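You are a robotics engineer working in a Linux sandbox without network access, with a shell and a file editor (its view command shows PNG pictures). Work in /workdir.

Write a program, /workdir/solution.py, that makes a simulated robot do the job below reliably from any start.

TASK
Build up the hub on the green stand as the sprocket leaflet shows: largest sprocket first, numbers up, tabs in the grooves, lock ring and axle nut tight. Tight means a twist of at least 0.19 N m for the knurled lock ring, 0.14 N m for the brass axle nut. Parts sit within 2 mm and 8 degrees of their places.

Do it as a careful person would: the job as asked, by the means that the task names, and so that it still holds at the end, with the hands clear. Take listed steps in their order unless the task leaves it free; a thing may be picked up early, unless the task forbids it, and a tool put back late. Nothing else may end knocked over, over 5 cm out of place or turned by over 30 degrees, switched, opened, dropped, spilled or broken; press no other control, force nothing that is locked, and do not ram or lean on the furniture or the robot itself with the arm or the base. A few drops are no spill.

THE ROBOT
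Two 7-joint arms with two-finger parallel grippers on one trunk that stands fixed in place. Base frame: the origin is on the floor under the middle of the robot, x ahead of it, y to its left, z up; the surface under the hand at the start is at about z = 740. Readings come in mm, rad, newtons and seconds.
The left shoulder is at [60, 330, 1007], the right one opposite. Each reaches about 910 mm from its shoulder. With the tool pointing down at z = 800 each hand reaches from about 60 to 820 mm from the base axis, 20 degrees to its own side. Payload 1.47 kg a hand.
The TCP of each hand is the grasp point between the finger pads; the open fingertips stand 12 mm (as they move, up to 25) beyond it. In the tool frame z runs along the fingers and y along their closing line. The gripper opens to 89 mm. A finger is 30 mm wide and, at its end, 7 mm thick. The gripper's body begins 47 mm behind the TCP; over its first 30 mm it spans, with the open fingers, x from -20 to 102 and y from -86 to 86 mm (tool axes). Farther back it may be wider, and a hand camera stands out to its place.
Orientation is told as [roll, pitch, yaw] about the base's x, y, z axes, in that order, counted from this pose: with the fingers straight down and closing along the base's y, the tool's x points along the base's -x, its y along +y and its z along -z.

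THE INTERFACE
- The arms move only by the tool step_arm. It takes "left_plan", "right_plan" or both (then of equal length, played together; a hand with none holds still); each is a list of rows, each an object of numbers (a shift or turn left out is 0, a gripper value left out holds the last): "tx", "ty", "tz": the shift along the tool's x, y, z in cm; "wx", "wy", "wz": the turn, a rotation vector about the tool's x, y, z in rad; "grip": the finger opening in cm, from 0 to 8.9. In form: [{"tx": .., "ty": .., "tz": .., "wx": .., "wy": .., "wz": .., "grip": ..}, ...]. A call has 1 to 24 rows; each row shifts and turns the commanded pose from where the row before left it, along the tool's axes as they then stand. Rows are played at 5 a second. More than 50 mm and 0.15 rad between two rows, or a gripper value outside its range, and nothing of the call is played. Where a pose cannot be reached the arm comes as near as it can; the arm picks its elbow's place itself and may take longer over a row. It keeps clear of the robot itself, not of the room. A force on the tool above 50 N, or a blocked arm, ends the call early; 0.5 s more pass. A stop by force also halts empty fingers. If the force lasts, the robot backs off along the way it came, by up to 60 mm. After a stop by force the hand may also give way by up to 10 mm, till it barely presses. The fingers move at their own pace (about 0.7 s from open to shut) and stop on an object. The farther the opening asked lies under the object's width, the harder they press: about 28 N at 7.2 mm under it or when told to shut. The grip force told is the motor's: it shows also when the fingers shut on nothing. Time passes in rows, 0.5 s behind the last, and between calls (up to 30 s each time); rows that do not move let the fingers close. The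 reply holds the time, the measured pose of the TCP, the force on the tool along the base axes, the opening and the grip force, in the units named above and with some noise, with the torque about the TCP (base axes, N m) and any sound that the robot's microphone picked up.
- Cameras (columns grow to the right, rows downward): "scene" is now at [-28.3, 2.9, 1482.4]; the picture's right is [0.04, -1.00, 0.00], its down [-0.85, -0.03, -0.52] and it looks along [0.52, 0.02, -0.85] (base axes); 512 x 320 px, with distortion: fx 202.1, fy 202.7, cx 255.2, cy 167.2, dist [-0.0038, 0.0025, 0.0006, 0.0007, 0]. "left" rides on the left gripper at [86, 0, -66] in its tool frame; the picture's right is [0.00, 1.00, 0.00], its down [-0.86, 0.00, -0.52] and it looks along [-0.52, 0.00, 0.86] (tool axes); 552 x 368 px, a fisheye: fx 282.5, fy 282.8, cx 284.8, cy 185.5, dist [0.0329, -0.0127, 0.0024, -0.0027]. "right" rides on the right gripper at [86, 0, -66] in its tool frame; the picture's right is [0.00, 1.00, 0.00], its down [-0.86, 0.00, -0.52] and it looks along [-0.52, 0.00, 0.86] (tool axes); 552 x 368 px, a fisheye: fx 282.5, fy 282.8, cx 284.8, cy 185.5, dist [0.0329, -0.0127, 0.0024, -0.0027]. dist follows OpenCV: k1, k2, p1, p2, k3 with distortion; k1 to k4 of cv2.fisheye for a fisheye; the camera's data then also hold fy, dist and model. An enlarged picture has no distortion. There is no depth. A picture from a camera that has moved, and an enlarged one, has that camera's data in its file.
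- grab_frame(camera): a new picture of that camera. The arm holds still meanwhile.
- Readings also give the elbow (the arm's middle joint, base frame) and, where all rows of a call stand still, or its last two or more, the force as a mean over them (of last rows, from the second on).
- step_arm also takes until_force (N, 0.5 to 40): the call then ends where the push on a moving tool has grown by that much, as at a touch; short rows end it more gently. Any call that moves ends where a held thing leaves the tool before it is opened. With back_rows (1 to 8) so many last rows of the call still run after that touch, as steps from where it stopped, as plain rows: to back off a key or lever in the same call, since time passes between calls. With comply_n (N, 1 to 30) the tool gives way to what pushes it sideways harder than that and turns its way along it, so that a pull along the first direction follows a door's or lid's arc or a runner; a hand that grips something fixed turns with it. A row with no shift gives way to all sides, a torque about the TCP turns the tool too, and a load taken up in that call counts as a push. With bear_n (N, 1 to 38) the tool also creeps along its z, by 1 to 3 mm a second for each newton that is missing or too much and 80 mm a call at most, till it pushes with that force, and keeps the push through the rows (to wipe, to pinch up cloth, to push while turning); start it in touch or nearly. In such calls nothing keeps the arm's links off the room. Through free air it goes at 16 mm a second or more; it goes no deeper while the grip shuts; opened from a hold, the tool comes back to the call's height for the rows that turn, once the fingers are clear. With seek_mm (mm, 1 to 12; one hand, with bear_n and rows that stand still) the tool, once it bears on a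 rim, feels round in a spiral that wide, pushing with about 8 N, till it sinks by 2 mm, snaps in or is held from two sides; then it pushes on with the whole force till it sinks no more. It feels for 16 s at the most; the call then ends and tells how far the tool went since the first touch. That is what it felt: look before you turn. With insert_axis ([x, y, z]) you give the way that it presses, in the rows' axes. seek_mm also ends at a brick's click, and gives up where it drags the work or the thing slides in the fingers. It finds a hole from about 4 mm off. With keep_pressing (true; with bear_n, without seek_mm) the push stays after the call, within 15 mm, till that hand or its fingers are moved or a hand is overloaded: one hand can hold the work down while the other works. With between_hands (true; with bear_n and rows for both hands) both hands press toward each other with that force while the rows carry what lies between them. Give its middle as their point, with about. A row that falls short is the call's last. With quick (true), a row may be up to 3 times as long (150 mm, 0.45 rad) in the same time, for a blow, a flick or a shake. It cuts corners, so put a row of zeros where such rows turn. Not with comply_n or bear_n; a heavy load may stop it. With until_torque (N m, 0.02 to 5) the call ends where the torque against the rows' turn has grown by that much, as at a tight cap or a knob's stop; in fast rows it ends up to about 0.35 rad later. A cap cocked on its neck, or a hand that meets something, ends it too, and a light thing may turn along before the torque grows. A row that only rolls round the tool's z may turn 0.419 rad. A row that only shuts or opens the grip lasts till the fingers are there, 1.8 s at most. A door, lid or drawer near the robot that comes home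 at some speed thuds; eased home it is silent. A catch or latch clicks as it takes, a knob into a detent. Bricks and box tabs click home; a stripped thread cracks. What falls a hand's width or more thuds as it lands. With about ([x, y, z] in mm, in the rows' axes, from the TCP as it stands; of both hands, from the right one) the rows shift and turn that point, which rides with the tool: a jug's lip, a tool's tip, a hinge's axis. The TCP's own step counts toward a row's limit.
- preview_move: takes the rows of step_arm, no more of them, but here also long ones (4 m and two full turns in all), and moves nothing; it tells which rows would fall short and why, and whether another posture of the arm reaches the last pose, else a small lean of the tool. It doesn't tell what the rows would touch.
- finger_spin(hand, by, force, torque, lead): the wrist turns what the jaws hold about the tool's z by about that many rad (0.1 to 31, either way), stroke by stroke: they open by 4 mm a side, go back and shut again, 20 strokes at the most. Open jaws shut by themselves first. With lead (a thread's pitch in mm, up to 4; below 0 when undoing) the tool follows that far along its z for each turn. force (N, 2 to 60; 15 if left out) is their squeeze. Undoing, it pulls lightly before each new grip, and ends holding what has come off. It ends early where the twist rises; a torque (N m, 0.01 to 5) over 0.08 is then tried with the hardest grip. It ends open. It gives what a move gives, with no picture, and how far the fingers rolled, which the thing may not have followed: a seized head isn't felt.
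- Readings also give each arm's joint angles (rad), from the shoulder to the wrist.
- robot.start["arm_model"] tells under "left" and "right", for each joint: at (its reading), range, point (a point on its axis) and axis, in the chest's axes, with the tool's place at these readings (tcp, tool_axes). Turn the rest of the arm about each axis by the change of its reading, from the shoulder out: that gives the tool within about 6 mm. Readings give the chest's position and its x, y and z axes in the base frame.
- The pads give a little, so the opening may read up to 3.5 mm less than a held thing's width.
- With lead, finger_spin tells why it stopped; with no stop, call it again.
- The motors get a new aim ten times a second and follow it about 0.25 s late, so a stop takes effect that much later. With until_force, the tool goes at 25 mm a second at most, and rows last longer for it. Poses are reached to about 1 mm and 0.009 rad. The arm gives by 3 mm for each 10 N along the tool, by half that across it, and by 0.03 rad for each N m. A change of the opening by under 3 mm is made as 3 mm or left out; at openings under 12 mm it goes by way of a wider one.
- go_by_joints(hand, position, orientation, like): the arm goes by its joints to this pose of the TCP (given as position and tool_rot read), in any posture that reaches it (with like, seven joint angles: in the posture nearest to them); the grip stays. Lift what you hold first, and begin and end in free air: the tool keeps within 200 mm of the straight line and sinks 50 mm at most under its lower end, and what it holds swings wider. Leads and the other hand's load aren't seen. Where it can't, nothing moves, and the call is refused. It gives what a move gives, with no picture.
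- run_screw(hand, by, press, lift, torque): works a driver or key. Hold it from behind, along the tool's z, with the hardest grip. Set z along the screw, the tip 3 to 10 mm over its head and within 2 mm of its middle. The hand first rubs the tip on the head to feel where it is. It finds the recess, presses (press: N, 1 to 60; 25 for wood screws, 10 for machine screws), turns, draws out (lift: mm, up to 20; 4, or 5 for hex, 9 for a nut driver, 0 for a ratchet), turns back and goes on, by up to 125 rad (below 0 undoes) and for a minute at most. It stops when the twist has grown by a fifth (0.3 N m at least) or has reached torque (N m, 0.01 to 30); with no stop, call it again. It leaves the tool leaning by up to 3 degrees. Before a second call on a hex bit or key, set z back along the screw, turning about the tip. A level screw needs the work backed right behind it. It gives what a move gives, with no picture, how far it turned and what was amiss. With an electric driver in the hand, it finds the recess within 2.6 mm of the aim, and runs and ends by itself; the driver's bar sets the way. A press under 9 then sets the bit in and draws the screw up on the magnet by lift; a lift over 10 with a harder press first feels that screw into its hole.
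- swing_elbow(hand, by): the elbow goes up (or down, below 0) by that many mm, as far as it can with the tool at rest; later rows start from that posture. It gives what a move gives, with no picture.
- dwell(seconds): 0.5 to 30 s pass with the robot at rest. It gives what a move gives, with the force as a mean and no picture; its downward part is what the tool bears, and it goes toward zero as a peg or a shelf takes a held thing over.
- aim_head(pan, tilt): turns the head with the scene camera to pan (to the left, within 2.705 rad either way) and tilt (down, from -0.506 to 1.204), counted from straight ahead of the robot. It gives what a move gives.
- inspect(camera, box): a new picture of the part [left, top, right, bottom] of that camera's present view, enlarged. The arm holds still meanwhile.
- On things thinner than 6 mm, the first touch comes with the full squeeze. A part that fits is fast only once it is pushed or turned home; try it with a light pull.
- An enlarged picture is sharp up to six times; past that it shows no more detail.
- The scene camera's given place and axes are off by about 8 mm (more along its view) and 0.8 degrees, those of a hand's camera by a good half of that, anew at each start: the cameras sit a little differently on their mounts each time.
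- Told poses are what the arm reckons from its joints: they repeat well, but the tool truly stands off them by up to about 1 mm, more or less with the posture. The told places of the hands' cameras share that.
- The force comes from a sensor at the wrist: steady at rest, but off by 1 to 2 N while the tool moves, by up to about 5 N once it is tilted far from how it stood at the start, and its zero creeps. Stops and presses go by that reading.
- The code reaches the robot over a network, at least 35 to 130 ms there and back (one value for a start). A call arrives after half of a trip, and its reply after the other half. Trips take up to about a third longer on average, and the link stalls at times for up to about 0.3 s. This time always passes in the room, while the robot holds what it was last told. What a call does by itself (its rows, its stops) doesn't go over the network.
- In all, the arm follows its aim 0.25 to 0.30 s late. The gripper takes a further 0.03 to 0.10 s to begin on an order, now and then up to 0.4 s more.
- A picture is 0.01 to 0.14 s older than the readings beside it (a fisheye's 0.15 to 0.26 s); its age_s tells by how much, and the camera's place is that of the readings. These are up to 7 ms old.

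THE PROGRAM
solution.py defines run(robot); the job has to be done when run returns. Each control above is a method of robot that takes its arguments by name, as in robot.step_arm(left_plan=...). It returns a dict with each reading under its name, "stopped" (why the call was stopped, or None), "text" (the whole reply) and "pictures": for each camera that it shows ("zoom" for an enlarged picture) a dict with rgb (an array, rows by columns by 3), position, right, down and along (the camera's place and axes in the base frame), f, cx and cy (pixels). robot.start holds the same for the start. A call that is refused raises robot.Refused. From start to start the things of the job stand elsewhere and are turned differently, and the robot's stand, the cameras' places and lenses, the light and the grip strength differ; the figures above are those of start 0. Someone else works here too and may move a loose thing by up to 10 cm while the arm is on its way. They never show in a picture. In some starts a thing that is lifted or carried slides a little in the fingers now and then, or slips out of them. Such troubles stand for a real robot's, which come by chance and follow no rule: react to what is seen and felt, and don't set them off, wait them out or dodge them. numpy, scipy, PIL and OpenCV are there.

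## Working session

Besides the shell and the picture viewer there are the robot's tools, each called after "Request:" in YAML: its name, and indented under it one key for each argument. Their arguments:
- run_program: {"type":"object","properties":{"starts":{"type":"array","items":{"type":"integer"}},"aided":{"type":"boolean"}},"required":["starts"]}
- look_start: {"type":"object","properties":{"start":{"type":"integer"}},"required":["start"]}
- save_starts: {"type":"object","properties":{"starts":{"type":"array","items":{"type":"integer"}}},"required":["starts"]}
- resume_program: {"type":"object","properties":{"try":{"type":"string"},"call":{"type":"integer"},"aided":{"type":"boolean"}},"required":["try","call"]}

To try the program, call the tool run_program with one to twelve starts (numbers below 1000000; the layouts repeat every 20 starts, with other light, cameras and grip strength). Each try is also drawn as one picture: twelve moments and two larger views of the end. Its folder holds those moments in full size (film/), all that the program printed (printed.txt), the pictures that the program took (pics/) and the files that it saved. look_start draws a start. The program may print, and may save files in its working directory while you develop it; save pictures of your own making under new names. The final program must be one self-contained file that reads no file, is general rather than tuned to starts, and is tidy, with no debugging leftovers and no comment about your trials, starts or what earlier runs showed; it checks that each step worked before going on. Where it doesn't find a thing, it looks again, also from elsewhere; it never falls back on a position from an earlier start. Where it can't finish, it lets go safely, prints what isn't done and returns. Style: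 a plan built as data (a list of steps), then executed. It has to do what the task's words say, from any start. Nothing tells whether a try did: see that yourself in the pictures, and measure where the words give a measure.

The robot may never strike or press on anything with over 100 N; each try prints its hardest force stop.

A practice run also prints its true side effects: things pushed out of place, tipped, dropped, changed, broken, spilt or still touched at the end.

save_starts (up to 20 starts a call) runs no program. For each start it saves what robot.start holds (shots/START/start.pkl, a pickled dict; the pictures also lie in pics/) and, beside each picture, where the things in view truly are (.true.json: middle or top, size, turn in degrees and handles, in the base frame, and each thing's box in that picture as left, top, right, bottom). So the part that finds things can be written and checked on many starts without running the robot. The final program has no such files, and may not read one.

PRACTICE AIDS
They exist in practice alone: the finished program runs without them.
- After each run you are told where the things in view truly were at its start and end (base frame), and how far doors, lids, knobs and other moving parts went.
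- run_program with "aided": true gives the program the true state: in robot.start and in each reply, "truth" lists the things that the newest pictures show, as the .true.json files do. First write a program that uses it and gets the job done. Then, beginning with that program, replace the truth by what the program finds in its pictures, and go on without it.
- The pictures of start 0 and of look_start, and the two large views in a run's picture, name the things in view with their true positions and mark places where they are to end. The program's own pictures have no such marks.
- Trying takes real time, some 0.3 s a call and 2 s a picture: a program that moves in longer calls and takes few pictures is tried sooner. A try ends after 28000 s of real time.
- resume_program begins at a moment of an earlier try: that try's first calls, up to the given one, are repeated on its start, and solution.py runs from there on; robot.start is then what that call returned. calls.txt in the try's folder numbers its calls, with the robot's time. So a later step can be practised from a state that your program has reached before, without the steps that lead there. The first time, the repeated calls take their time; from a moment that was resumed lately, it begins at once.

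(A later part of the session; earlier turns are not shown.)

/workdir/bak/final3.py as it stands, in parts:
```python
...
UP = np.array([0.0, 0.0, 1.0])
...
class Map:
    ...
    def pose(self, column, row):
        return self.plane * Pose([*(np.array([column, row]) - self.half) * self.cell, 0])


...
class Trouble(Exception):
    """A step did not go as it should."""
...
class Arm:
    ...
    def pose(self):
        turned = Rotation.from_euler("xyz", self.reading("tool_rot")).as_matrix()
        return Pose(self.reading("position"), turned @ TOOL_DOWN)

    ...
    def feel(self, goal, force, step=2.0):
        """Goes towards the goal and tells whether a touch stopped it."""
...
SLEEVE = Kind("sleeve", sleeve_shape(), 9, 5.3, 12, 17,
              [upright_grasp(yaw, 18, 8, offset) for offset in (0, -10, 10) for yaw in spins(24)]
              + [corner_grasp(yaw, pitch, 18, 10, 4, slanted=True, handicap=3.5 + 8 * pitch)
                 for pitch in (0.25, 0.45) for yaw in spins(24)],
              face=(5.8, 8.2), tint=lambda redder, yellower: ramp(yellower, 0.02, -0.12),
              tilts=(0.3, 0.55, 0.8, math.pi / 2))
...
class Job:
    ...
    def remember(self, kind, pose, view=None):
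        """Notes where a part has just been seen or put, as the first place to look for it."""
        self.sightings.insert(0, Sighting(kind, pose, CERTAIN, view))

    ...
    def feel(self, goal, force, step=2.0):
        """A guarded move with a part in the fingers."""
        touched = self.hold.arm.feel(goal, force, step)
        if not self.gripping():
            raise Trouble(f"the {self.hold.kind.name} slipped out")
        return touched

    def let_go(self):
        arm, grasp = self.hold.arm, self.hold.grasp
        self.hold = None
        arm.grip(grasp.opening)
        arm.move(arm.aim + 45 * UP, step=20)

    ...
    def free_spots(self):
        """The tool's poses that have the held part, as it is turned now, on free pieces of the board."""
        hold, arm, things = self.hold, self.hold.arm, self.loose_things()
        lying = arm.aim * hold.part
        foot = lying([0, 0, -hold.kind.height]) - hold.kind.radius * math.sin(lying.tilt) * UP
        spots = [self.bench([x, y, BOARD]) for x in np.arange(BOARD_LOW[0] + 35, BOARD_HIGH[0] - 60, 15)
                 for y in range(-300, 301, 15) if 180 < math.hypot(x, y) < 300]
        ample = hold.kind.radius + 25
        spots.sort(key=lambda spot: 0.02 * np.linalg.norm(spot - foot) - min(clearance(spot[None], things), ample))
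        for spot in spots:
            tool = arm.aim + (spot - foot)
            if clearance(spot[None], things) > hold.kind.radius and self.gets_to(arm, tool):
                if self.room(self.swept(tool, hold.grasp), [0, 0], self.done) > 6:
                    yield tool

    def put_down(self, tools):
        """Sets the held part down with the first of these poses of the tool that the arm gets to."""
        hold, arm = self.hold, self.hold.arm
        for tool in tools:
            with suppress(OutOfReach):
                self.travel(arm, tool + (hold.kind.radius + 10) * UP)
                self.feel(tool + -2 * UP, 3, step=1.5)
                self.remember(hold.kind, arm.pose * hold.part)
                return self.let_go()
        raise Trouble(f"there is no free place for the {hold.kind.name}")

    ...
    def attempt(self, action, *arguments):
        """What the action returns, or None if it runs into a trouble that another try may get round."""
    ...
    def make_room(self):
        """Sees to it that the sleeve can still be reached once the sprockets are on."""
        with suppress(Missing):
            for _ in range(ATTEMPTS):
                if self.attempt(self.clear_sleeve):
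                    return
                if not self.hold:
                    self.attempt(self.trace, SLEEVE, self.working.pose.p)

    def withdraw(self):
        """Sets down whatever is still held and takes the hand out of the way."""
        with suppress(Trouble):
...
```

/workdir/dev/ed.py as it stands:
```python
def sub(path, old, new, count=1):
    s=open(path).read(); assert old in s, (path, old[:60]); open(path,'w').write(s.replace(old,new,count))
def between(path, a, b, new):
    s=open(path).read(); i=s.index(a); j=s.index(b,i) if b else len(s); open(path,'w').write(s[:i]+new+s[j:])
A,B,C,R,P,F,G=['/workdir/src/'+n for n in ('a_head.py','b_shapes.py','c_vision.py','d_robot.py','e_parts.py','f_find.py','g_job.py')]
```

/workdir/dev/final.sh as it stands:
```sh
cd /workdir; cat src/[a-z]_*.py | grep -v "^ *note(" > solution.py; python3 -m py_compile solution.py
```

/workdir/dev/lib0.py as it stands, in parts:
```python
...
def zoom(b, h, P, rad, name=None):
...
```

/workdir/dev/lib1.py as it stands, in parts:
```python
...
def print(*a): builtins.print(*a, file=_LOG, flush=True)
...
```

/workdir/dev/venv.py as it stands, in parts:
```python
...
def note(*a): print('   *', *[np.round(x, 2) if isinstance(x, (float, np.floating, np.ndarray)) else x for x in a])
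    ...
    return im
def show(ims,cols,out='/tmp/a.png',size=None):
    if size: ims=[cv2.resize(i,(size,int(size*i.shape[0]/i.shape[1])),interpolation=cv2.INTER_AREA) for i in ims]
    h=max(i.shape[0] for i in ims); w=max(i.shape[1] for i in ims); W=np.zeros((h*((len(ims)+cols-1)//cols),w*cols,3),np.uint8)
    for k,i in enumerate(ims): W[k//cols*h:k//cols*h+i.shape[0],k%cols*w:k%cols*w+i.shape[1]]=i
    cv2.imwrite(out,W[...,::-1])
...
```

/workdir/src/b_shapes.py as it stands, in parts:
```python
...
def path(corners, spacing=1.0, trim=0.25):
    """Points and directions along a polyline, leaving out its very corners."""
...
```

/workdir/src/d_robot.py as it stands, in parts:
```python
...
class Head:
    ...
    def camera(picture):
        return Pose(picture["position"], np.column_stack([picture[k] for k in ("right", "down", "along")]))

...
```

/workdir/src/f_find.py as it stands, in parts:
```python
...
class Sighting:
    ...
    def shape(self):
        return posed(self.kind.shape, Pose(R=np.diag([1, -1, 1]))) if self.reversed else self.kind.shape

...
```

Request:
run_program:
  starts: [510,511,512,513,514,515,516,517,518,519]

```text
start 510: the program ran to its end; ended at 1240 s after 555 calls; force stops 0; side effects: none; picture: runs/062_start510/film.png
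truly, at the start (base frame, mm): spoke guard middle [468.0, 270.0, 762.0], turned -90.0 degrees; twenty-eight-tooth sprocket middle [472.0, 120.0, 762.0], turned -90.0 degrees; spacer ring middle [252.0, 181.0, 760.0], turned -90.0 degrees; twenty-four-tooth sprocket middle [475.0, -340.0, 762.0], turned -90.0 degrees; spacer ring middle [258.0, 111.0, 760.0], turned -90.0 degrees; twenty-one-tooth sprocket middle [310.0, 265.0, 762.0], turned -90.0 degrees; spacer ring middle [258.0, 41.0, 760.0], turned -90.0 degrees; nineteen-tooth sprocket middle [485.0, -210.0, 762.0], turned -90.0 degrees; spacer ring middle [258.0, -123.0, 760.0], turned -90.0 degrees; seventeen-tooth sprocket middle [345.0, 139.0, 762.0], turned -90.0 degrees; spacer ring middle [265.0, -191.0, 760.0], turned -90.0 degrees; fifteen-tooth sprocket middle [385.0, -191.0, 762.0], turned -90.0 degrees; spacer ring middle [268.0, -259.0, 760.0], turned -90.0 degrees; thirteen-tooth sprocket middle [262.0, -41.0, 762.0], turned -90.0 degrees; spacer ring middle [280.0, -327.0, 760.0], turned -90.0 degrees; twelve-tooth sprocket middle [368.0, -286.0, 762.0], turned -90.0 degrees
truly, at the end (base frame, mm): spoke guard middle [385.0, -40.0, 838.0], turned -90.0 degrees; twenty-eight-tooth sprocket middle [385.0, -40.0, 840.0], turned -90.0 degrees; spacer ring middle [385.0, -40.0, 842.0], turned -90.0 degrees; twenty-four-tooth sprocket middle [385.0, -40.0, 845.0], turned -90.0 degrees; spacer ring middle [385.0, -41.0, 847.0], turned -91.0 degrees; twenty-one-tooth sprocket middle [385.0, -40.0, 850.0], turned -90.0 degrees; spacer ring middle [385.0, -40.0, 852.0], turned -90.0 degrees; nineteen-tooth sprocket middle [385.0, -40.0, 855.0], turned -89.0 degrees; spacer ring middle [385.0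, -40.0, 857.0], turned -90.0 degrees; seventeen-tooth sprocket middle [385.0, -41.0, 859.0], turned -90.0 degrees; spacer ring middle [385.0, -40.0, 862.0], turned -90.0 degrees; fifteen-tooth sprocket middle [385.0, -41.0, 864.0], turned -90.0 degrees; spacer ring middle [385.0, -40.0, 867.0], turned -92.0 degrees; thirteen-tooth sprocket middle [385.0, -41.0, 869.0], turned -90.0 degrees; spacer ring middle [385.0, -41.0, 872.0], turned -90.0 degrees; twelve-tooth sprocket middle [385.0, -41.0, 874.0], turned -89.0 degrees
the hub is built up, with the lock ring and the axle nut tight

start 511: the program ran to its end; ended at 1252 s after 557 calls; force stops 0; side effects: none; picture: runs/062_start511/film.png
truly, at the start (base frame, mm): spoke guard middle [618.0, 320.0, 762.0], turned -90.0 degrees; twenty-eight-tooth sprocket middle [622.0, 170.0, 762.0], turned -90.0 degrees; spacer ring middle [402.0, 232.0, 760.0], turned -90.0 degrees; twenty-four-tooth sprocket middle [625.0, -290.0, 762.0], turned -90.0 degrees; spacer ring middle [408.0, 162.0, 760.0], turned -90.0 degrees; twenty-one-tooth sprocket middle [460.0, 315.0, 762.0], turned -90.0 degrees; spacer ring middle [408.0, 92.0, 760.0], turned -90.0 degrees; nineteen-tooth sprocket middle [635.0, -160.0, 762.0], turned -90.0 degrees; spacer ring middle [408.0, -72.0, 760.0], turned -90.0 degrees; seventeen-tooth sprocket middle [495.0, 189.0, 762.0], turned -90.0 degrees; spacer ring middle [415.0, -140.0, 760.0], turned -90.0 degrees; fifteen-tooth sprocket middle [535.0, -141.0, 762.0], turned -90.0 degrees; spacer ring middle [418.0, -208.0, 760.0], turned -90.0 degrees; thirteen-tooth sprocket middle [412.0, 9.0, 762.0], turned -90.0 degrees; spacer ring middle [430.0, -276.0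, 760.0], turned -90.0 degrees; twelve-tooth sprocket middle [518.0, -236.0, 762.0], turned -90.0 degrees
truly, at the end (base frame, mm): spoke guard middle [535.0, 10.0, 838.0], turned -90.0 degrees; twenty-eight-tooth sprocket middle [535.0, 10.0, 840.0], turned -90.0 degrees; spacer ring middle [535.0, 10.0, 842.0], turned -90.0 degrees; twenty-four-tooth sprocket middle [535.0, 10.0, 845.0], turned -90.0 degrees; spacer ring middle [535.0, 10.0, 847.0], turned -91.0 degrees; twenty-one-tooth sprocket middle [535.0, 10.0, 850.0], turned -90.0 degrees; spacer ring middle [536.0, 10.0, 852.0], turned -92.0 degrees; nineteen-tooth sprocket middle [535.0, 10.0, 855.0], turned -90.0 degrees; spacer ring middle [536.0, 10.0, 857.0], turned -90.0 degrees; seventeen-tooth sprocket middle [535.0, 9.0, 859.0], turned -91.0 degrees; spacer ring middle [535.0, 10.0, 862.0], turned -87.0 degrees; fifteen-tooth sprocket middle [535.0, 9.0, 864.0], turned -90.0 degrees; spacer ring middle [535.0, 10.0, 867.0], turned -90.0 degrees; thirteen-tooth sprocket middle [535.0, 9.0, 869.0], turned -89.0 degrees; spacer ring middle [535.0, 10.0, 872.0], turned -90.0 degrees; twelve-tooth sprocket middle [535.0, 9.0, 874.0], turned -90.0 degrees
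trying again: the part slipped out of the right hand
the hub is built up, with the lock ring and the axle nut tight

start 512: the program ran to its end; ended at 1228 s after 545 calls; force stops 0; side effects: none; picture: runs/062_start512/film.png
truly, at the start (base frame, mm): spoke guard middle [618.0, 220.0, 762.0], turned -90.0 degrees; twenty-eight-tooth sprocket middle [622.0, 70.0, 762.0], turned -90.0 degrees; spacer ring middle [402.0, 132.0, 760.0], turned -90.0 degrees; twenty-four-tooth sprocket middle [625.0, -390.0, 762.0], turned -90.0 degrees; spacer ring middle [408.0, 62.0, 760.0], turned -90.0 degrees; twenty-one-tooth sprocket middle [460.0, 215.0, 762.0], turned -90.0 degrees; spacer ring middle [408.0, -8.0, 760.0], turned -90.0 degrees; nineteen-tooth sprocket middle [635.0, -260.0, 762.0], turned -90.0 degrees; spacer ring middle [408.0, -172.0, 760.0], turned -90.0 degrees; seventeen-tooth sprocket middle [495.0, 89.0, 762.0], turned -90.0 degrees; spacer ring middle [415.0, -240.0, 760.0], turned -90.0 degrees; fifteen-tooth sprocket middle [535.0, -241.0, 762.0], turned -90.0 degrees; spacer ring middle [418.0, -308.0, 760.0], turned -90.0 degrees; thirteen-tooth sprocket middle [412.0, -91.0, 762.0], turned -90.0 degrees; spacer ring middle [430.0, -376.0, 760.0], turned -90.0 degrees; twelve-tooth sprocket middle [518.0, -336.0, 762.0], turned -90.0 degrees
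truly, at the end (base frame, mm): spoke guard middle [535.0, -90.0, 838.0], turned -90.0 degrees; twenty-eight-tooth sprocket middle [535.0, -90.0, 840.0], turned -90.0 degrees; spacer ring middle [535.0, -90.0, 842.0], turned -90.0 degrees; twenty-four-tooth sprocket middle [535.0, -90.0, 845.0], turned -90.0 degrees; spacer ring middle [535.0, -90.0, 847.0], turned -90.0 degrees; twenty-one-tooth sprocket middle [535.0, -90.0, 850.0], turned -89.0 degrees; spacer ring middle [535.0, -91.0, 852.0], turned -87.0 degrees; nineteen-tooth sprocket middle [535.0, -90.0, 855.0], turned -90.0 degrees; spacer ring middle [535.0, -91.0, 857.0], turned -90.0 degrees; seventeen-tooth sprocket middle [535.0, -91.0, 859.0], turned -90.0 degrees; spacer ring middle [535.0, -91.0, 862.0], turned -90.0 degrees; fifteen-tooth sprocket middle [535.0, -91.0, 864.0], turned -90.0 degrees; spacer ring middle [535.0, -91.0, 867.0], turned -90.0 degrees; thirteen-tooth sprocket middle [535.0, -91.0, 869.0], turned -90.0 degrees; spacer ring middle [535.0, -91.0, 872.0], turned -75.0 degrees; twelve-tooth sprocket middle [535.0, -91.0, 874.0], turned -90.0 degrees
trying again: the part slipped out of the right hand
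trying again: the part slipped out of the right hand
the hub is built up, with the lock ring and the axle nut tight

start 513: the program ran to its end; ended at 1259 s after 560 calls; force stops 0; side effects: none; picture: runs/062_start513/film.png
truly, at the start (base frame, mm): spoke guard middle [468.0, 320.0, 762.0], turned -90.0 degrees; twenty-eight-tooth sprocket middle [472.0, 170.0, 762.0], turned -90.0 degrees; spacer ring middle [252.0, 231.0, 760.0], turned -90.0 degrees; twenty-four-tooth sprocket middle [475.0, -290.0, 762.0], turned -90.0 degrees; spacer ring middle [258.0, 161.0, 760.0], turned -90.0 degrees; twenty-one-tooth sprocket middle [310.0, 315.0, 762.0], turned -90.0 degrees; spacer ring middle [258.0, 91.0, 760.0], turned -90.0 degrees; nineteen-tooth sprocket middle [485.0, -160.0, 762.0], turned -90.0 degrees; spacer ring middle [258.0, -73.0, 760.0], turned -90.0 degrees; seventeen-tooth sprocket middle [345.0, 189.0, 762.0], turned -90.0 degrees; spacer ring middle [265.0, -141.0, 760.0], turned -90.0 degrees; fifteen-tooth sprocket middle [385.0, -141.0, 762.0], turned -90.0 degrees; spacer ring middle [268.0, -209.0, 760.0], turned -90.0 degrees; thirteen-tooth sprocket middle [262.0, 9.0, 762.0], turned -90.0 degrees; spacer ring middle [280.0, -277.0, 760.0], turned -90.0 degrees; twelve-tooth sprocket middle [368.0, -236.0, 762.0], turned -90.0 degrees
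truly, at the end (base frame, mm): spoke guard middle [385.0, 10.0, 838.0], turned -90.0 degrees; twenty-eight-tooth sprocket middle [385.0, 10.0, 840.0], turned -90.0 degrees; spacer ring middle [385.0, 9.0, 842.0], turned -90.0 degrees; twenty-four-tooth sprocket middle [385.0, 10.0, 845.0], turned -90.0 degrees; spacer ring middle [385.0, 9.0, 847.0], turned -90.0 degrees; twenty-one-tooth sprocket middle [385.0, 10.0, 850.0], turned -90.0 degrees; spacer ring middle [385.0, 10.0, 852.0], turned -91.0 degrees; nineteen-tooth sprocket middle [385.0, 10.0, 855.0], turned -90.0 degrees; spacer ring middle [385.0, 10.0, 857.0], turned -93.0 degrees; seventeen-tooth sprocket middle [385.0, 9.0, 859.0], turned -90.0 degrees; spacer ring middle [385.0, 9.0, 862.0], turned -90.0 degrees; fifteen-tooth sprocket middle [385.0, 9.0, 864.0], turned -90.0 degrees; spacer ring middle [385.0, 9.0, 867.0], turned -90.0 degrees; thirteen-tooth sprocket middle [385.0, 9.0, 869.0], turned -90.0 degrees; twelve-tooth sprocket middle [385.0, 9.0, 874.0], turned -90.0 degrees; axle sleeve middle [385.0, 10.0, 891.0], turned -18.0 degrees
trying again: the sleeve is no longer where it was
the hub is built up, with the lock ring and the axle nut tight

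start 514: the program ran to its end; ended at 1436 s after 615 calls; force stops 0; side effects: none; picture: runs/062_start514/film.png
truly, at the start (base frame, mm): spoke guard middle [468.0, 320.0, 762.0], turned -90.0 degrees; twenty-eight-tooth sprocket middle [472.0, 170.0, 762.0], turned -90.0 degrees; spacer ring middle [252.0, 231.0, 760.0], turned -90.0 degrees; twenty-four-tooth sprocket middle [475.0, -290.0, 762.0], turned -90.0 degrees; spacer ring middle [258.0, 161.0, 760.0], turned -90.0 degrees; twenty-one-tooth sprocket middle [310.0, 315.0, 762.0], turned -90.0 degrees; spacer ring middle [258.0, 91.0, 760.0], turned -90.0 degrees; nineteen-tooth sprocket middle [485.0, -160.0, 762.0], turned -90.0 degrees; spacer ring middle [258.0, -73.0, 760.0], turned -90.0 degrees; seventeen-tooth sprocket middle [345.0, 189.0, 762.0], turned -90.0 degrees; spacer ring middle [265.0, -141.0, 760.0], turned -90.0 degrees; fifteen-tooth sprocket middle [385.0, -141.0, 762.0], turned -90.0 degrees; spacer ring middle [268.0, -209.0, 760.0], turned -90.0 degrees; thirteen-tooth sprocket middle [262.0, 9.0, 762.0], turned -90.0 degrees; spacer ring middle [280.0, -277.0, 760.0], turned -90.0 degrees; twelve-tooth sprocket middle [368.0, -236.0, 762.0], turned -90.0 degrees
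truly, at the end (base frame, mm): spoke guard middle [385.0, 10.0, 838.0], turned -91.0 degrees; twenty-eight-tooth sprocket middle [385.0, 10.0, 840.0], turned -91.0 degrees; spacer ring middle [385.0, 10.0, 842.0], turned -91.0 degrees; twenty-four-tooth sprocket middle [385.0, 10.0, 845.0], turned -90.0 degrees; spacer ring middle [385.0, 9.0, 847.0], turned -90.0 degrees; twenty-one-tooth sprocket middle [385.0, 10.0, 850.0], turned -90.0 degrees; spacer ring middle [385.0, 10.0, 852.0], turned -90.0 degrees; nineteen-tooth sprocket middle [385.0, 10.0, 855.0], turned -90.0 degrees; spacer ring middle [385.0, 9.0, 857.0], turned -90.0 degrees; seventeen-tooth sprocket middle [385.0, 9.0, 859.0], turned -90.0 degrees; spacer ring middle [385.0, 10.0, 862.0], turned -90.0 degrees; fifteen-tooth sprocket middle [385.0, 9.0, 864.0], turned -90.0 degrees; spacer ring middle [385.0, 10.0, 867.0], turned -67.0 degrees; thirteen-tooth sprocket middle [385.0, 10.0, 869.0], turned -90.0 degrees; spacer ring middle [385.0, 9.0, 872.0], turned -90.0 degrees; twelve-tooth sprocket middle [385.0, 9.0, 874.0], turned -90.0 degrees
trying again: the fingers did not close on the spacer ring as they should
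the hub is built up, with the lock ring and the axle nut tight

start 515: the program ran to its end; ended at 1363 s after 604 calls; force stops 0; side effects: cs sleeve on the floor; picture: runs/062_start515/film.png
truly, at the start (base frame, mm): spoke guard middle [618.0, 270.0, 762.0], turned -90.0 degrees; twenty-eight-tooth sprocket middle [622.0, 120.0, 762.0], turned -90.0 degrees; spacer ring middle [402.0, 182.0, 760.0], turned -90.0 degrees; twenty-four-tooth sprocket middle [625.0, -340.0, 762.0], turned -90.0 degrees; spacer ring middle [408.0, 112.0, 760.0], turned -90.0 degrees; twenty-one-tooth sprocket middle [460.0, 265.0, 762.0], turned -90.0 degrees; spacer ring middle [408.0, 42.0, 760.0], turned -90.0 degrees; nineteen-tooth sprocket middle [635.0, -210.0, 762.0], turned -90.0 degrees; spacer ring middle [408.0, -122.0, 760.0], turned -90.0 degrees; seventeen-tooth sprocket middle [495.0, 139.0, 762.0], turned -90.0 degrees; spacer ring middle [415.0, -190.0, 760.0], turned -90.0 degrees; fifteen-tooth sprocket middle [535.0, -191.0, 762.0], turned -90.0 degrees; spacer ring middle [418.0, -258.0, 760.0], turned -90.0 degrees; thirteen-tooth sprocket middle [412.0, -41.0, 762.0], turned -90.0 degrees; spacer ring middle [430.0, -326.0, 760.0], turned -90.0 degrees; twelve-tooth sprocket middle [518.0, -286.0, 762.0], turned -90.0 degrees
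truly, at the end (base frame, mm): spoke guard middle [535.0, -40.0, 838.0], turned -90.0 degrees; twenty-eight-tooth sprocket middle [535.0, -40.0, 840.0], turned -90.0 degrees; spacer ring middle [535.0, -40.0, 842.0], turned -89.0 degrees; twenty-four-tooth sprocket middle [535.0, -40.0, 845.0], turned -90.0 degrees; spacer ring middle [535.0, -40.0, 847.0], turned -90.0 degrees; twenty-one-tooth sprocket middle [535.0, -40.0, 850.0], turned -90.0 degrees; spacer ring middle [535.0, -40.0, 852.0], turned -90.0 degrees; nineteen-tooth sprocket middle [535.0, -40.0, 855.0], turned -90.0 degrees; spacer ring middle [535.0, -41.0, 857.0], turned -90.0 degrees; seventeen-tooth sprocket middle [535.0, -41.0, 859.0], turned -89.0 degrees; spacer ring middle [535.0, -41.0, 862.0], turned -90.0 degrees; fifteen-tooth sprocket middle [535.0, -41.0, 864.0], turned -90.0 degrees; spacer ring middle [535.0, -40.0, 867.0], turned -92.0 degrees; thirteen-tooth sprocket middle [535.0, -41.0, 869.0], turned -89.0 degrees; spacer ring middle [535.0, -41.0, 872.0], turned -90.0 degrees; twelve-tooth sprocket middle [535.0, -41.0, 874.0], turned -90.0 degrees
giving up: the sleeve is nowhere to be seen within reach
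not fitted: sleeve, axle nut

start 516: the program ran to its end; ended at 1253 s after 554 calls; force stops 0; side effects: none; picture: runs/062_start516/film.png
truly, at the start (base frame, mm): spoke guard middle [518.0, 270.0, 762.0], turned -90.0 degrees; twenty-eight-tooth sprocket middle [522.0, 120.0, 762.0], turned -90.0 degrees; spacer ring middle [302.0, 181.0, 760.0], turned -90.0 degrees; twenty-four-tooth sprocket middle [525.0, -340.0, 762.0], turned -90.0 degrees; spacer ring middle [308.0, 111.0, 760.0], turned -90.0 degrees; twenty-one-tooth sprocket middle [360.0, 265.0, 762.0], turned -90.0 degrees; spacer ring middle [308.0, 41.0, 760.0], turned -90.0 degrees; nineteen-tooth sprocket middle [535.0, -210.0, 762.0], turned -90.0 degrees; spacer ring middle [308.0, -123.0, 760.0], turned -90.0 degrees; seventeen-tooth sprocket middle [395.0, 139.0, 762.0], turned -90.0 degrees; spacer ring middle [315.0, -191.0, 760.0], turned -90.0 degrees; fifteen-tooth sprocket middle [435.0, -191.0, 762.0], turned -90.0 degrees; spacer ring middle [318.0, -259.0, 760.0], turned -90.0 degrees; thirteen-tooth sprocket middle [312.0, -41.0, 762.0], turned -90.0 degrees; spacer ring middle [330.0, -327.0, 760.0], turned -90.0 degrees; twelve-tooth sprocket middle [418.0, -286.0, 762.0], turned -90.0 degrees
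truly, at the end (base frame, mm): spoke guard middle [440.0, -39.0, 838.0], turned -91.0 degrees; twenty-eight-tooth sprocket middle [440.0, -39.0, 840.0], turned -91.0 degrees; spacer ring middle [440.0, -40.0, 842.0], turned -90.0 degrees; twenty-four-tooth sprocket middle [440.0, -39.0, 845.0], turned -91.0 degrees; spacer ring middle [441.0, -40.0, 847.0], turned -88.0 degrees; twenty-one-tooth sprocket middle [440.0, -39.0, 850.0], turned -91.0 degrees; spacer ring middle [440.0, -39.0, 852.0], turned -90.0 degrees; nineteen-tooth sprocket middle [440.0, -39.0, 855.0], turned -90.0 degrees; spacer ring middle [440.0, -40.0, 857.0], turned -90.0 degrees; seventeen-tooth sprocket middle [440.0, -40.0, 859.0], turned -91.0 degrees; spacer ring middle [440.0, -40.0, 862.0], turned -89.0 degrees; fifteen-tooth sprocket middle [440.0, -40.0, 864.0], turned -91.0 degrees; spacer ring middle [440.0, -40.0, 867.0], turned -90.0 degrees; thirteen-tooth sprocket middle [440.0, -40.0, 869.0], turned -91.0 degrees; spacer ring middle [441.0, -40.0, 872.0], turned -91.0 degrees; twelve-tooth sprocket middle [440.0, -40.0, 874.0], turned -91.0 degrees
trying again: the hub is not where it was
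trying again: the part slipped out of the right hand
the hub is built up, with the lock ring and the axle nut tight

start 517: the program ran to its end; ended at 1381 s after 601 calls; force stops 0; side effects: none; picture: runs/062_start517/film.png
truly, at the start (base frame, mm): spoke guard middle [468.0, 270.0, 762.0], turned -90.0 degrees; twenty-eight-tooth sprocket middle [472.0, 120.0, 762.0], turned -90.0 degrees; spacer ring middle [252.0, 181.0, 760.0], turned -90.0 degrees; twenty-four-tooth sprocket middle [475.0, -340.0, 762.0], turned -90.0 degrees; spacer ring middle [258.0, 111.0, 760.0], turned -90.0 degrees; twenty-one-tooth sprocket middle [310.0, 265.0, 762.0], turned -90.0 degrees; spacer ring middle [258.0, 41.0, 760.0], turned -90.0 degrees; nineteen-tooth sprocket middle [485.0, -210.0, 762.0], turned -90.0 degrees; spacer ring middle [258.0, -123.0, 760.0], turned -90.0 degrees; seventeen-tooth sprocket middle [345.0, 139.0, 762.0], turned -90.0 degrees; spacer ring middle [265.0, -191.0, 760.0], turned -90.0 degrees; fifteen-tooth sprocket middle [385.0, -191.0, 762.0], turned -90.0 degrees; spacer ring middle [268.0, -259.0, 760.0], turned -90.0 degrees; thirteen-tooth sprocket middle [262.0, -41.0, 762.0], turned -90.0 degrees; spacer ring middle [280.0, -327.0, 760.0], turned -90.0 degrees; twelve-tooth sprocket middle [368.0, -286.0, 762.0], turned -90.0 degrees
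truly, at the end (base frame, mm): spoke guard middle [385.0, -39.0, 838.0], turned -90.0 degrees; twenty-eight-tooth sprocket middle [385.0, -40.0, 840.0], turned -90.0 degrees; spacer ring middle [385.0, -41.0, 842.0], turned -90.0 degrees; twenty-four-tooth sprocket middle [385.0, -40.0, 845.0], turned -90.0 degrees; spacer ring middle [385.0, -40.0, 847.0], turned -90.0 degrees; twenty-one-tooth sprocket middle [385.0, -40.0, 850.0], turned -90.0 degrees; spacer ring middle [385.0, -41.0, 852.0], turned -90.0 degrees; nineteen-tooth sprocket middle [385.0, -40.0, 855.0], turned -90.0 degrees; spacer ring middle [385.0, -40.0, 857.0], turned -144.0 degrees; seventeen-tooth sprocket middle [385.0, -41.0, 859.0], turned -91.0 degrees; spacer ring middle [385.0, -40.0, 862.0], turned -90.0 degrees; fifteen-tooth sprocket middle [385.0, -41.0, 864.0], turned -90.0 degrees; spacer ring middle [385.0, -41.0, 867.0], turned -90.0 degrees; thirteen-tooth sprocket middle [385.0, -41.0, 869.0], turned -91.0 degrees; spacer ring middle [385.0, -40.0, 872.0], turned -93.0 degrees; twelve-tooth sprocket middle [385.0, -41.0, 874.0], turned -90.0 degrees
trying again: the part slipped out of the right hand
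the hub is built up, with the lock ring and the axle nut tight

start 518: the program ran to its end; ended at 1382 s after 615 calls; force stops 0; side effects: none; picture: runs/062_start518/film.png
truly, at the start (base frame, mm): spoke guard middle [518.0, 270.0, 762.0], turned -90.0 degrees; twenty-eight-tooth sprocket middle [522.0, 120.0, 762.0], turned -90.0 degrees; spacer ring middle [302.0, 181.0, 760.0], turned -90.0 degrees; twenty-four-tooth sprocket middle [525.0, -340.0, 762.0], turned -90.0 degrees; spacer ring middle [308.0, 111.0, 760.0], turned -90.0 degrees; twenty-one-tooth sprocket middle [360.0, 265.0, 762.0], turned -90.0 degrees; spacer ring middle [308.0, 41.0, 760.0], turned -90.0 degrees; nineteen-tooth sprocket middle [535.0, -210.0, 762.0], turned -90.0 degrees; spacer ring middle [308.0, -123.0, 760.0], turned -90.0 degrees; seventeen-tooth sprocket middle [395.0, 139.0, 762.0], turned -90.0 degrees; spacer ring middle [315.0, -191.0, 760.0], turned -90.0 degrees; fifteen-tooth sprocket middle [435.0, -191.0, 762.0], turned -90.0 degrees; spacer ring middle [318.0, -259.0, 760.0], turned -90.0 degrees; thirteen-tooth sprocket middle [312.0, -41.0, 762.0], turned -90.0 degrees; spacer ring middle [330.0, -327.0, 760.0], turned -90.0 degrees; twelve-tooth sprocket middle [418.0, -286.0, 762.0], turned -90.0 degrees
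truly, at the end (base frame, mm): spoke guard middle [435.0, -40.0, 838.0], turned -90.0 degrees; twenty-eight-tooth sprocket middle [435.0, -40.0, 840.0], turned -90.0 degrees; spacer ring middle [435.0, -40.0, 842.0], turned -90.0 degrees; twenty-four-tooth sprocket middle [435.0, -40.0, 845.0], turned -90.0 degrees; spacer ring middle [435.0, -41.0, 847.0], turned -79.0 degrees; twenty-one-tooth sprocket middle [435.0, -40.0, 850.0], turned -90.0 degrees; spacer ring middle [435.0, -41.0, 852.0], turned -90.0 degrees; nineteen-tooth sprocket middle [435.0, -40.0, 855.0], turned -90.0 degrees; spacer ring middle [435.0, -41.0, 857.0], turned -90.0 degrees; seventeen-tooth sprocket middle [435.0, -41.0, 859.0], turned -90.0 degrees; spacer ring middle [435.0, -41.0, 862.0], turned -90.0 degrees; fifteen-tooth sprocket middle [435.0, -41.0, 864.0], turned -90.0 degrees; spacer ring middle [435.0, -41.0, 867.0], turned -90.0 degrees; thirteen-tooth sprocket middle [435.0, -41.0, 869.0], turned -90.0 degrees; spacer ring middle [435.0, -41.0, 872.0], turned -55.0 degrees; twelve-tooth sprocket middle [435.0, -41.0, 874.0], turned -90.0 degrees
trying again: the part slipped out of the left hand
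trying again: the part slipped out of the right hand
trying again: the part slipped out of the right hand
the hub is built up, with the lock ring and the axle nut tight

start 519: the program ran to its end; ended at 1252 s after 558 calls; force stops 0; side effects: none; picture: runs/062_start519/film.png
truly, at the start (base frame, mm): spoke guard middle [618.0, 270.0, 762.0], turned -90.0 degrees; twenty-eight-tooth sprocket middle [622.0, 120.0, 762.0], turned -90.0 degrees; spacer ring middle [402.0, 181.0, 760.0], turned -90.0 degrees; twenty-four-tooth sprocket middle [625.0, -340.0, 762.0], turned -90.0 degrees; spacer ring middle [408.0, 111.0, 760.0], turned -90.0 degrees; twenty-one-tooth sprocket middle [460.0, 265.0, 762.0], turned -90.0 degrees; spacer ring middle [408.0, 41.0, 760.0], turned -90.0 degrees; nineteen-tooth sprocket middle [635.0, -210.0, 762.0], turned -90.0 degrees; spacer ring middle [408.0, -123.0, 760.0], turned -90.0 degrees; seventeen-tooth sprocket middle [495.0, 139.0, 762.0], turned -90.0 degrees; spacer ring middle [415.0, -191.0, 760.0], turned -90.0 degrees; fifteen-tooth sprocket middle [535.0, -191.0, 762.0], turned -90.0 degrees; spacer ring middle [418.0, -259.0, 760.0], turned -90.0 degrees; thirteen-tooth sprocket middle [412.0, -41.0, 762.0], turned -90.0 degrees; spacer ring middle [430.0, -327.0, 760.0], turned -90.0 degrees; twelve-tooth sprocket middle [518.0, -286.0, 762.0], turned -90.0 degrees
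truly, at the end (base frame, mm): spoke guard middle [535.0, -40.0, 838.0], turned -90.0 degrees; twenty-eight-tooth sprocket middle [535.0, -40.0, 840.0], turned -90.0 degrees; spacer ring middle [535.0, -40.0, 842.0], turned -90.0 degrees; twenty-four-tooth sprocket middle [535.0, -40.0, 845.0], turned -90.0 degrees; spacer ring middle [535.0, -40.0, 847.0], turned -90.0 degrees; twenty-one-tooth sprocket middle [535.0, -40.0, 850.0], turned -90.0 degrees; spacer ring middle [535.0, -40.0, 852.0], turned -90.0 degrees; nineteen-tooth sprocket middle [535.0, -40.0, 855.0], turned -90.0 degrees; spacer ring middle [535.0, -41.0, 857.0], turned -90.0 degrees; seventeen-tooth sprocket middle [535.0, -41.0, 859.0], turned -91.0 degrees; spacer ring middle [535.0, -41.0, 862.0], turned -90.0 degrees; fifteen-tooth sprocket middle [535.0, -41.0, 864.0], turned -90.0 degrees; spacer ring middle [535.0, -40.0, 867.0], turned -90.0 degrees; thirteen-tooth sprocket middle [535.0, -41.0, 869.0], turned -90.0 degrees; spacer ring middle [535.0, -41.0, 872.0], turned -90.0 degrees; twelve-tooth sprocket middle [535.0, -41.0, 874.0], turned -90.0 degrees
the hub is built up, with the lock ring and the axle nut tight
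```

```bash
cd /workdir; sed -n 1,75p runs/062_start515/calls.txt | awk '{printf "%s:%s:%s ", $1,$2,substr($4,1,4)}'; echo; python3 - <<'EOF'
import cv2,glob,json,numpy as np,os
fs=sorted(glob.glob('/workdir/runs/062_start515/pics/*.png')); print(len(fs))
ims=[]
for f in fs[:34]:
    j=json.load(open(f[:-4]+'.json')); print(os.path.basename(f),np.round(j['position']),end='; ')
for f in fs[3:31]:
    im=cv2.imread(f); k=260/max(im.shape[:2]); im=cv2.resize(im,None,fx=k,fy=k,interpolation=cv2.INTER_AREA); W=np.zeros((260,260,3),np.uint8); W[:im.shape[0],:im.shape[1]]=im; cv2.putText(W,os.path.basename(f)[:3],(4,20),0,0.7,(0,255,255),2); ims.append(W)
cv2.imwrite('/tmp/a.png',np.vstack([np.hstack(ims[i:i+7]) for i in range(0,28,7)]))
EOF
```

```text
1:2.2:go_b 2:4.5:go_b 3:4.6:insp 4:4.7:insp 5:4.8:insp 6:4.9:insp 7:5.0:insp 8:5.1:insp 9:5.2:insp 10:5.3:prev 11:8.9:step 12:10.6:step 13:10.7:insp 14:12.7:step 15:12.8:insp 16:15.1:step 17:15.1:insp 18:16.0:prev 19:17.8:step 20:17.9:insp 21:20.2:prev 22:21.8:step 23:21.9:insp 24:22.1:prev 25:26.1:step 26:26.2:prev 27:29.6:step 28:31.4:step 29:31.5:insp 30:34.1:step 31:34.1:insp 32:36.6:step 33:36.7:insp 34:37.7:prev 35:39.7:step 36:39.8:insp 37:45.8:prev 38:47.9:step 39:48.0:insp 40:54.8:prev 41:58.0:step 42:58.1:insp 43:71.0:prev 44:72.4:step 45:75.0:step 46:75.2:insp 47:76.8:step 48:79.0:step 49:80.4:step 50:82.0:step 51:83.5:step 52:83.7:prev 53:89.1:step 54:92.3:step 55:95.5:go_b 56:95.5:prev 57:95.7:prev 58:99.0:step 59:102.7:step 60:104.3:step 61:105.9:step 62:106.4:prev 63:108.8:step 64:108.9:prev 65:113.2:step 66:113.2:insp 67:114.1:prev 68:115.5:step 69:118.1:step 70:118.2:insp 71:120.1:step 72:122.5:step 73:123.9:step 74:125.5:step 75:126.9:step 
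143
000_left.png [ 282.  135. 1147.]; 000_right.png [ 280. -140. 1175.]; 000_scene.png [ -23.   -6. 1488.]; 003_zoom.png [ -23.   -6. 1488.]; 004_zoom.png [ -23.   -6. 1488.]; 005_zoom.png [ -23.   -6. 1488.]; 006_zoom.png [ -23.   -6. 1488.]; 007_zoom.png [ -23.   -6. 1488.]; 009_zoom.png [ -23.   -6. 1488.]; 010_zoom.png [ -23.   -6. 1488.]; 015_zoom.png [ 481.  -56. 1069.]; 017_zoom.png [ 481.  -56. 1069.]; 019_zoom.png [ 481.  -56. 1069.]; 023_zoom.png [ 541. -116. 1050.]; 027_zoom.png [ 535. -124. 1011.]; 034_zoom.png [ 474.  -12. 1068.]; 036_zoom.png [ 474.  -12. 1068.]; 039_zoom.png [ 474.  -12. 1068.]; 042_zoom.png [ 535.   47. 1009.]; 046_zoom.png [ 639.  -48. 1044.]; 050_zoom.png [630. 102. 909.]; 055_zoom.png [631. 104. 867.]; 081_zoom.png [616. 261. 954.]; 086_zoom.png [619. 262. 915.]; 096_zoom.png [ 535.  -47. 1051.]; 097_zoom.png [ 535.  -47. 1051.]; 110_zoom.png [ 535.  -48. 1015.]; 113_zoom.png [616. 115. 956.]; 118_zoom.png [619. 115. 916.]; 127_zoom.png [ 531.  -46. 1051.]; 128_zoom.png [ 531.  -46. 1051.]; 139_zoom.png [ 529.  -45. 1019.]; 142_zoom.png [415.  97. 915.]; 147_zoom.png [416.  99. 874.]; 
```

View /tmp/a.png

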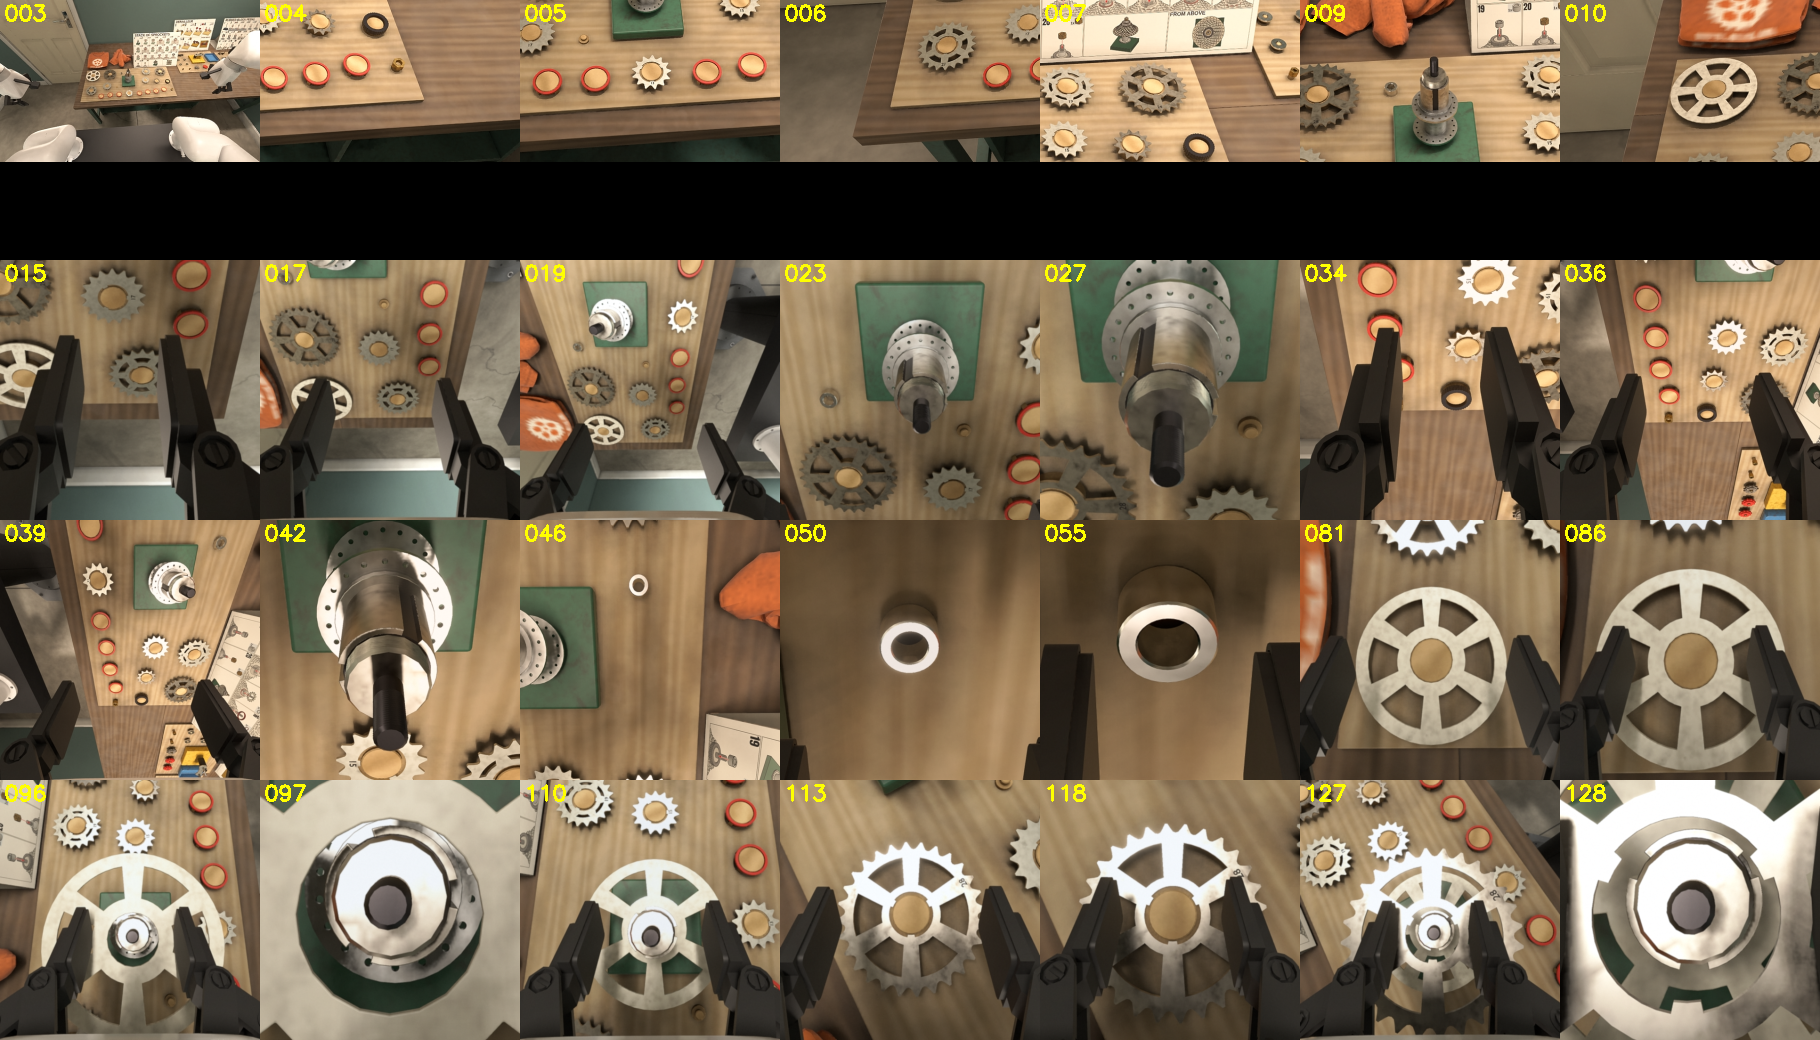

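```bash
cd /workdir && cat > solution.py <<'EOF'
def run(robot):
    s = robot.start
    print(s["right_position"], s["right_grip_width"], s["right_finger_force"], s["stopped"])
EOF
grep -H "hub is not where" runs/*/printed.txt runs/*/log.txt | cut -c1-110; python3 - <<'EOF'
import glob,json,numpy as np,os
out=[]
for f in sorted(glob.glob('/workdir/runs/062_start516/pics/*zoom.json'))[:42]:
    out.append(os.path.basename(f)[:3]+str(np.round(json.load(open(f))['position']).astype(int).tolist()).replace(' ',''))
print(' '.join(out[7:]))
EOF
```

```text
runs/034_start107/printed.txt:trying again: the hub is not where it was
runs/062_start516/printed.txt:trying again: the hub is not where it was
runs/034_start107/log.txt:   * TROUBLE the hub is not where it was
015[374,-53,1070] 017[374,-53,1070] 019[374,-53,1070] 023[434,-112,1049] 027[435,-124,1011] 035[373,-13,1069] 037[373,-13,1069] 040[373,-13,1069] 043[434,47,1010] 047[540,-50,1044] 055[247,139,911] 061[167,232,907] 067[521,263,954] 072[519,261,915] 082[434,-49,1050] 083[434,-49,1050] 084[434,-49,1050] 088[441,-49,1050] 089[441,-49,1050] 100[441,-49,1016] 103[521,114,955] 108[515,113,916] 117[436,-46,1052] 118[436,-46,1052] 127[434,-46,1019] 131[315,100,914] 136[284,96,874] 145[430,-99,1010] 146[430,-99,1010] 154[426,-124,976] 160[520,-338,954] 164[521,-334,915] 176[496,-290,943] 179[497,-256,931] 183[498,-254,889]
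```

Request:
resume_program:
  try: "062_start515"
  call: 59
  aided: true

```text
start 515: the program ran to its end; ended at 103 s after 0 calls; force stops 0; side effects: cs sleeve is still touched; picture: runs/063_start515/film.png
truly, at the start (base frame, mm): spoke guard middle [618.0, 270.0, 762.0], turned -90.0 degrees; twenty-eight-tooth sprocket middle [622.0, 120.0, 762.0], turned -90.0 degrees; spacer ring middle [402.0, 182.0, 760.0], turned -90.0 degrees; twenty-four-tooth sprocket middle [625.0, -340.0, 762.0], turned -90.0 degrees; spacer ring middle [408.0, 112.0, 760.0], turned -90.0 degrees; twenty-one-tooth sprocket middle [460.0, 265.0, 762.0], turned -90.0 degrees; spacer ring middle [408.0, 42.0, 760.0], turned -90.0 degrees; nineteen-tooth sprocket middle [635.0, -210.0, 762.0], turned -90.0 degrees; spacer ring middle [408.0, -122.0, 760.0], turned -90.0 degrees; seventeen-tooth sprocket middle [495.0, 139.0, 762.0], turned -90.0 degrees; spacer ring middle [415.0, -190.0, 760.0], turned -90.0 degrees; fifteen-tooth sprocket middle [535.0, -191.0, 762.0], turned -90.0 degrees; spacer ring middle [418.0, -258.0, 760.0], turned -90.0 degrees; thirteen-tooth sprocket middle [412.0, -41.0, 762.0], turned -90.0 degrees; spacer ring middle [430.0, -326.0, 760.0], turned -90.0 degrees; twelve-tooth sprocket middle [518.0, -286.0, 762.0], turned -90.0 degrees
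truly, at the end (base frame, mm): spoke guard middle [618.0, 270.0, 762.0], turned -90.0 degrees; twenty-eight-tooth sprocket middle [622.0, 120.0, 762.0], turned -90.0 degrees; spacer ring middle [402.0, 182.0, 760.0], turned -90.0 degrees; twenty-four-tooth sprocket middle [625.0, -340.0, 762.0], turned -90.0 degrees; spacer ring middle [408.0, 112.0, 760.0], turned -90.0 degrees; twenty-one-tooth sprocket middle [460.0, 265.0, 762.0], turned -90.0 degrees; spacer ring middle [408.0, 42.0, 760.0], turned -90.0 degrees; nineteen-tooth sprocket middle [635.0, -210.0, 762.0], turned -90.0 degrees; spacer ring middle [408.0, -122.0, 760.0], turned -90.0 degrees; seventeen-tooth sprocket middle [495.0, 139.0, 762.0], turned -90.0 degrees; spacer ring middle [415.0, -190.0, 760.0], turned -90.0 degrees; fifteen-tooth sprocket middle [535.0, -191.0, 762.0], turned -90.0 degrees; spacer ring middle [418.0, -258.0, 760.0], turned -90.0 degrees; thirteen-tooth sprocket middle [412.0, -41.0, 762.0], turned -90.0 degrees; spacer ring middle [430.0, -326.0, 760.0], turned -90.0 degrees; twelve-tooth sprocket middle [518.0, -286.0, 762.0], turned -90.0 degrees
[181.3, -296.4, 954.8] 17.1 20.1 None
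```

```bash
cd /workdir && cp bak/final3.py solution.py && echo restored
```

```text
restored
```

```bash
cd /workdir && cat > /tmp/e6.py <<'EOF'
exec(open('/workdir/dev/ed.py').read())
sub(G, '''        lying = arm.aim * hold.part
        foot =''', '''        start, lying = arm.aim, arm.aim * hold.part
        foot =''')
sub(G, 'tool = arm.aim + (spot - foot)', 'tool = start + (spot - foot)')
sub(G, '''"""Sets the held part down with the first of these poses of the tool that the arm gets to."""''',
       '''"""Sets the held part down with the first of these poses of the tool at which it is felt to land."""''')
sub(G, '''                self.feel(tool + -2 * UP, 3, step=1.5)
                self.remember(hold.kind, arm.pose * hold.part)
                return self.let_go()
''', '''                if self.feel(tool + -8 * UP, 3, step=1):
                    self.remember(hold.kind, arm.pose * hold.part)
                    return self.let_go()
''')
sub(G, '''                    self.attempt(self.trace, SLEEVE, self.working.pose.p)
''', '''                    self.attempt(self.trace, SLEEVE, self.working.pose.p)
        if self.hold:
            raise Trouble("the sleeve cannot be set aside")
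''')
EOF
python3 /tmp/e6.py && sh dev/final.sh && rm -rf bak/src13 && cp -r src bak/src13 && cp solution.py bak/final4.py; diff bak/final3.py solution.py; grep -n "yield\|let_go()" solution.py; grep -c "note(" solution.py; awk 'length>120' solution.py | wc -l; df -h /workdir | tail -1
```

```text
1562c1562
<         lying = arm.aim * hold.part
---
>         start, lying = arm.aim, arm.aim * hold.part
1569c1569
<             tool = arm.aim + (spot - foot)
---
>             tool = start + (spot - foot)
1575c1575
<         """Sets the held part down with the first of these poses of the tool that the arm gets to."""
---
>         """Sets the held part down with the first of these poses of the tool at which it is felt to land."""
1580,1582c1580,1582
<                 self.feel(tool + -2 * UP, 3, step=1.5)
<                 self.remember(hold.kind, arm.pose * hold.part)
<                 return self.let_go()
---
>                 if self.feel(tool + -8 * UP, 3, step=1):
>                     self.remember(hold.kind, arm.pose * hold.part)
>                     return self.let_go()
1893a1894,1895
>         if self.hold:
>             raise Trouble("the sleeve cannot be set aside")
1572:                    yield tool
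1582:                    return self.let_go()
1755:        self.let_go()
1768:        self.let_go()
0
0
/dev/vda        252G  6.2G   76G   8% /
```

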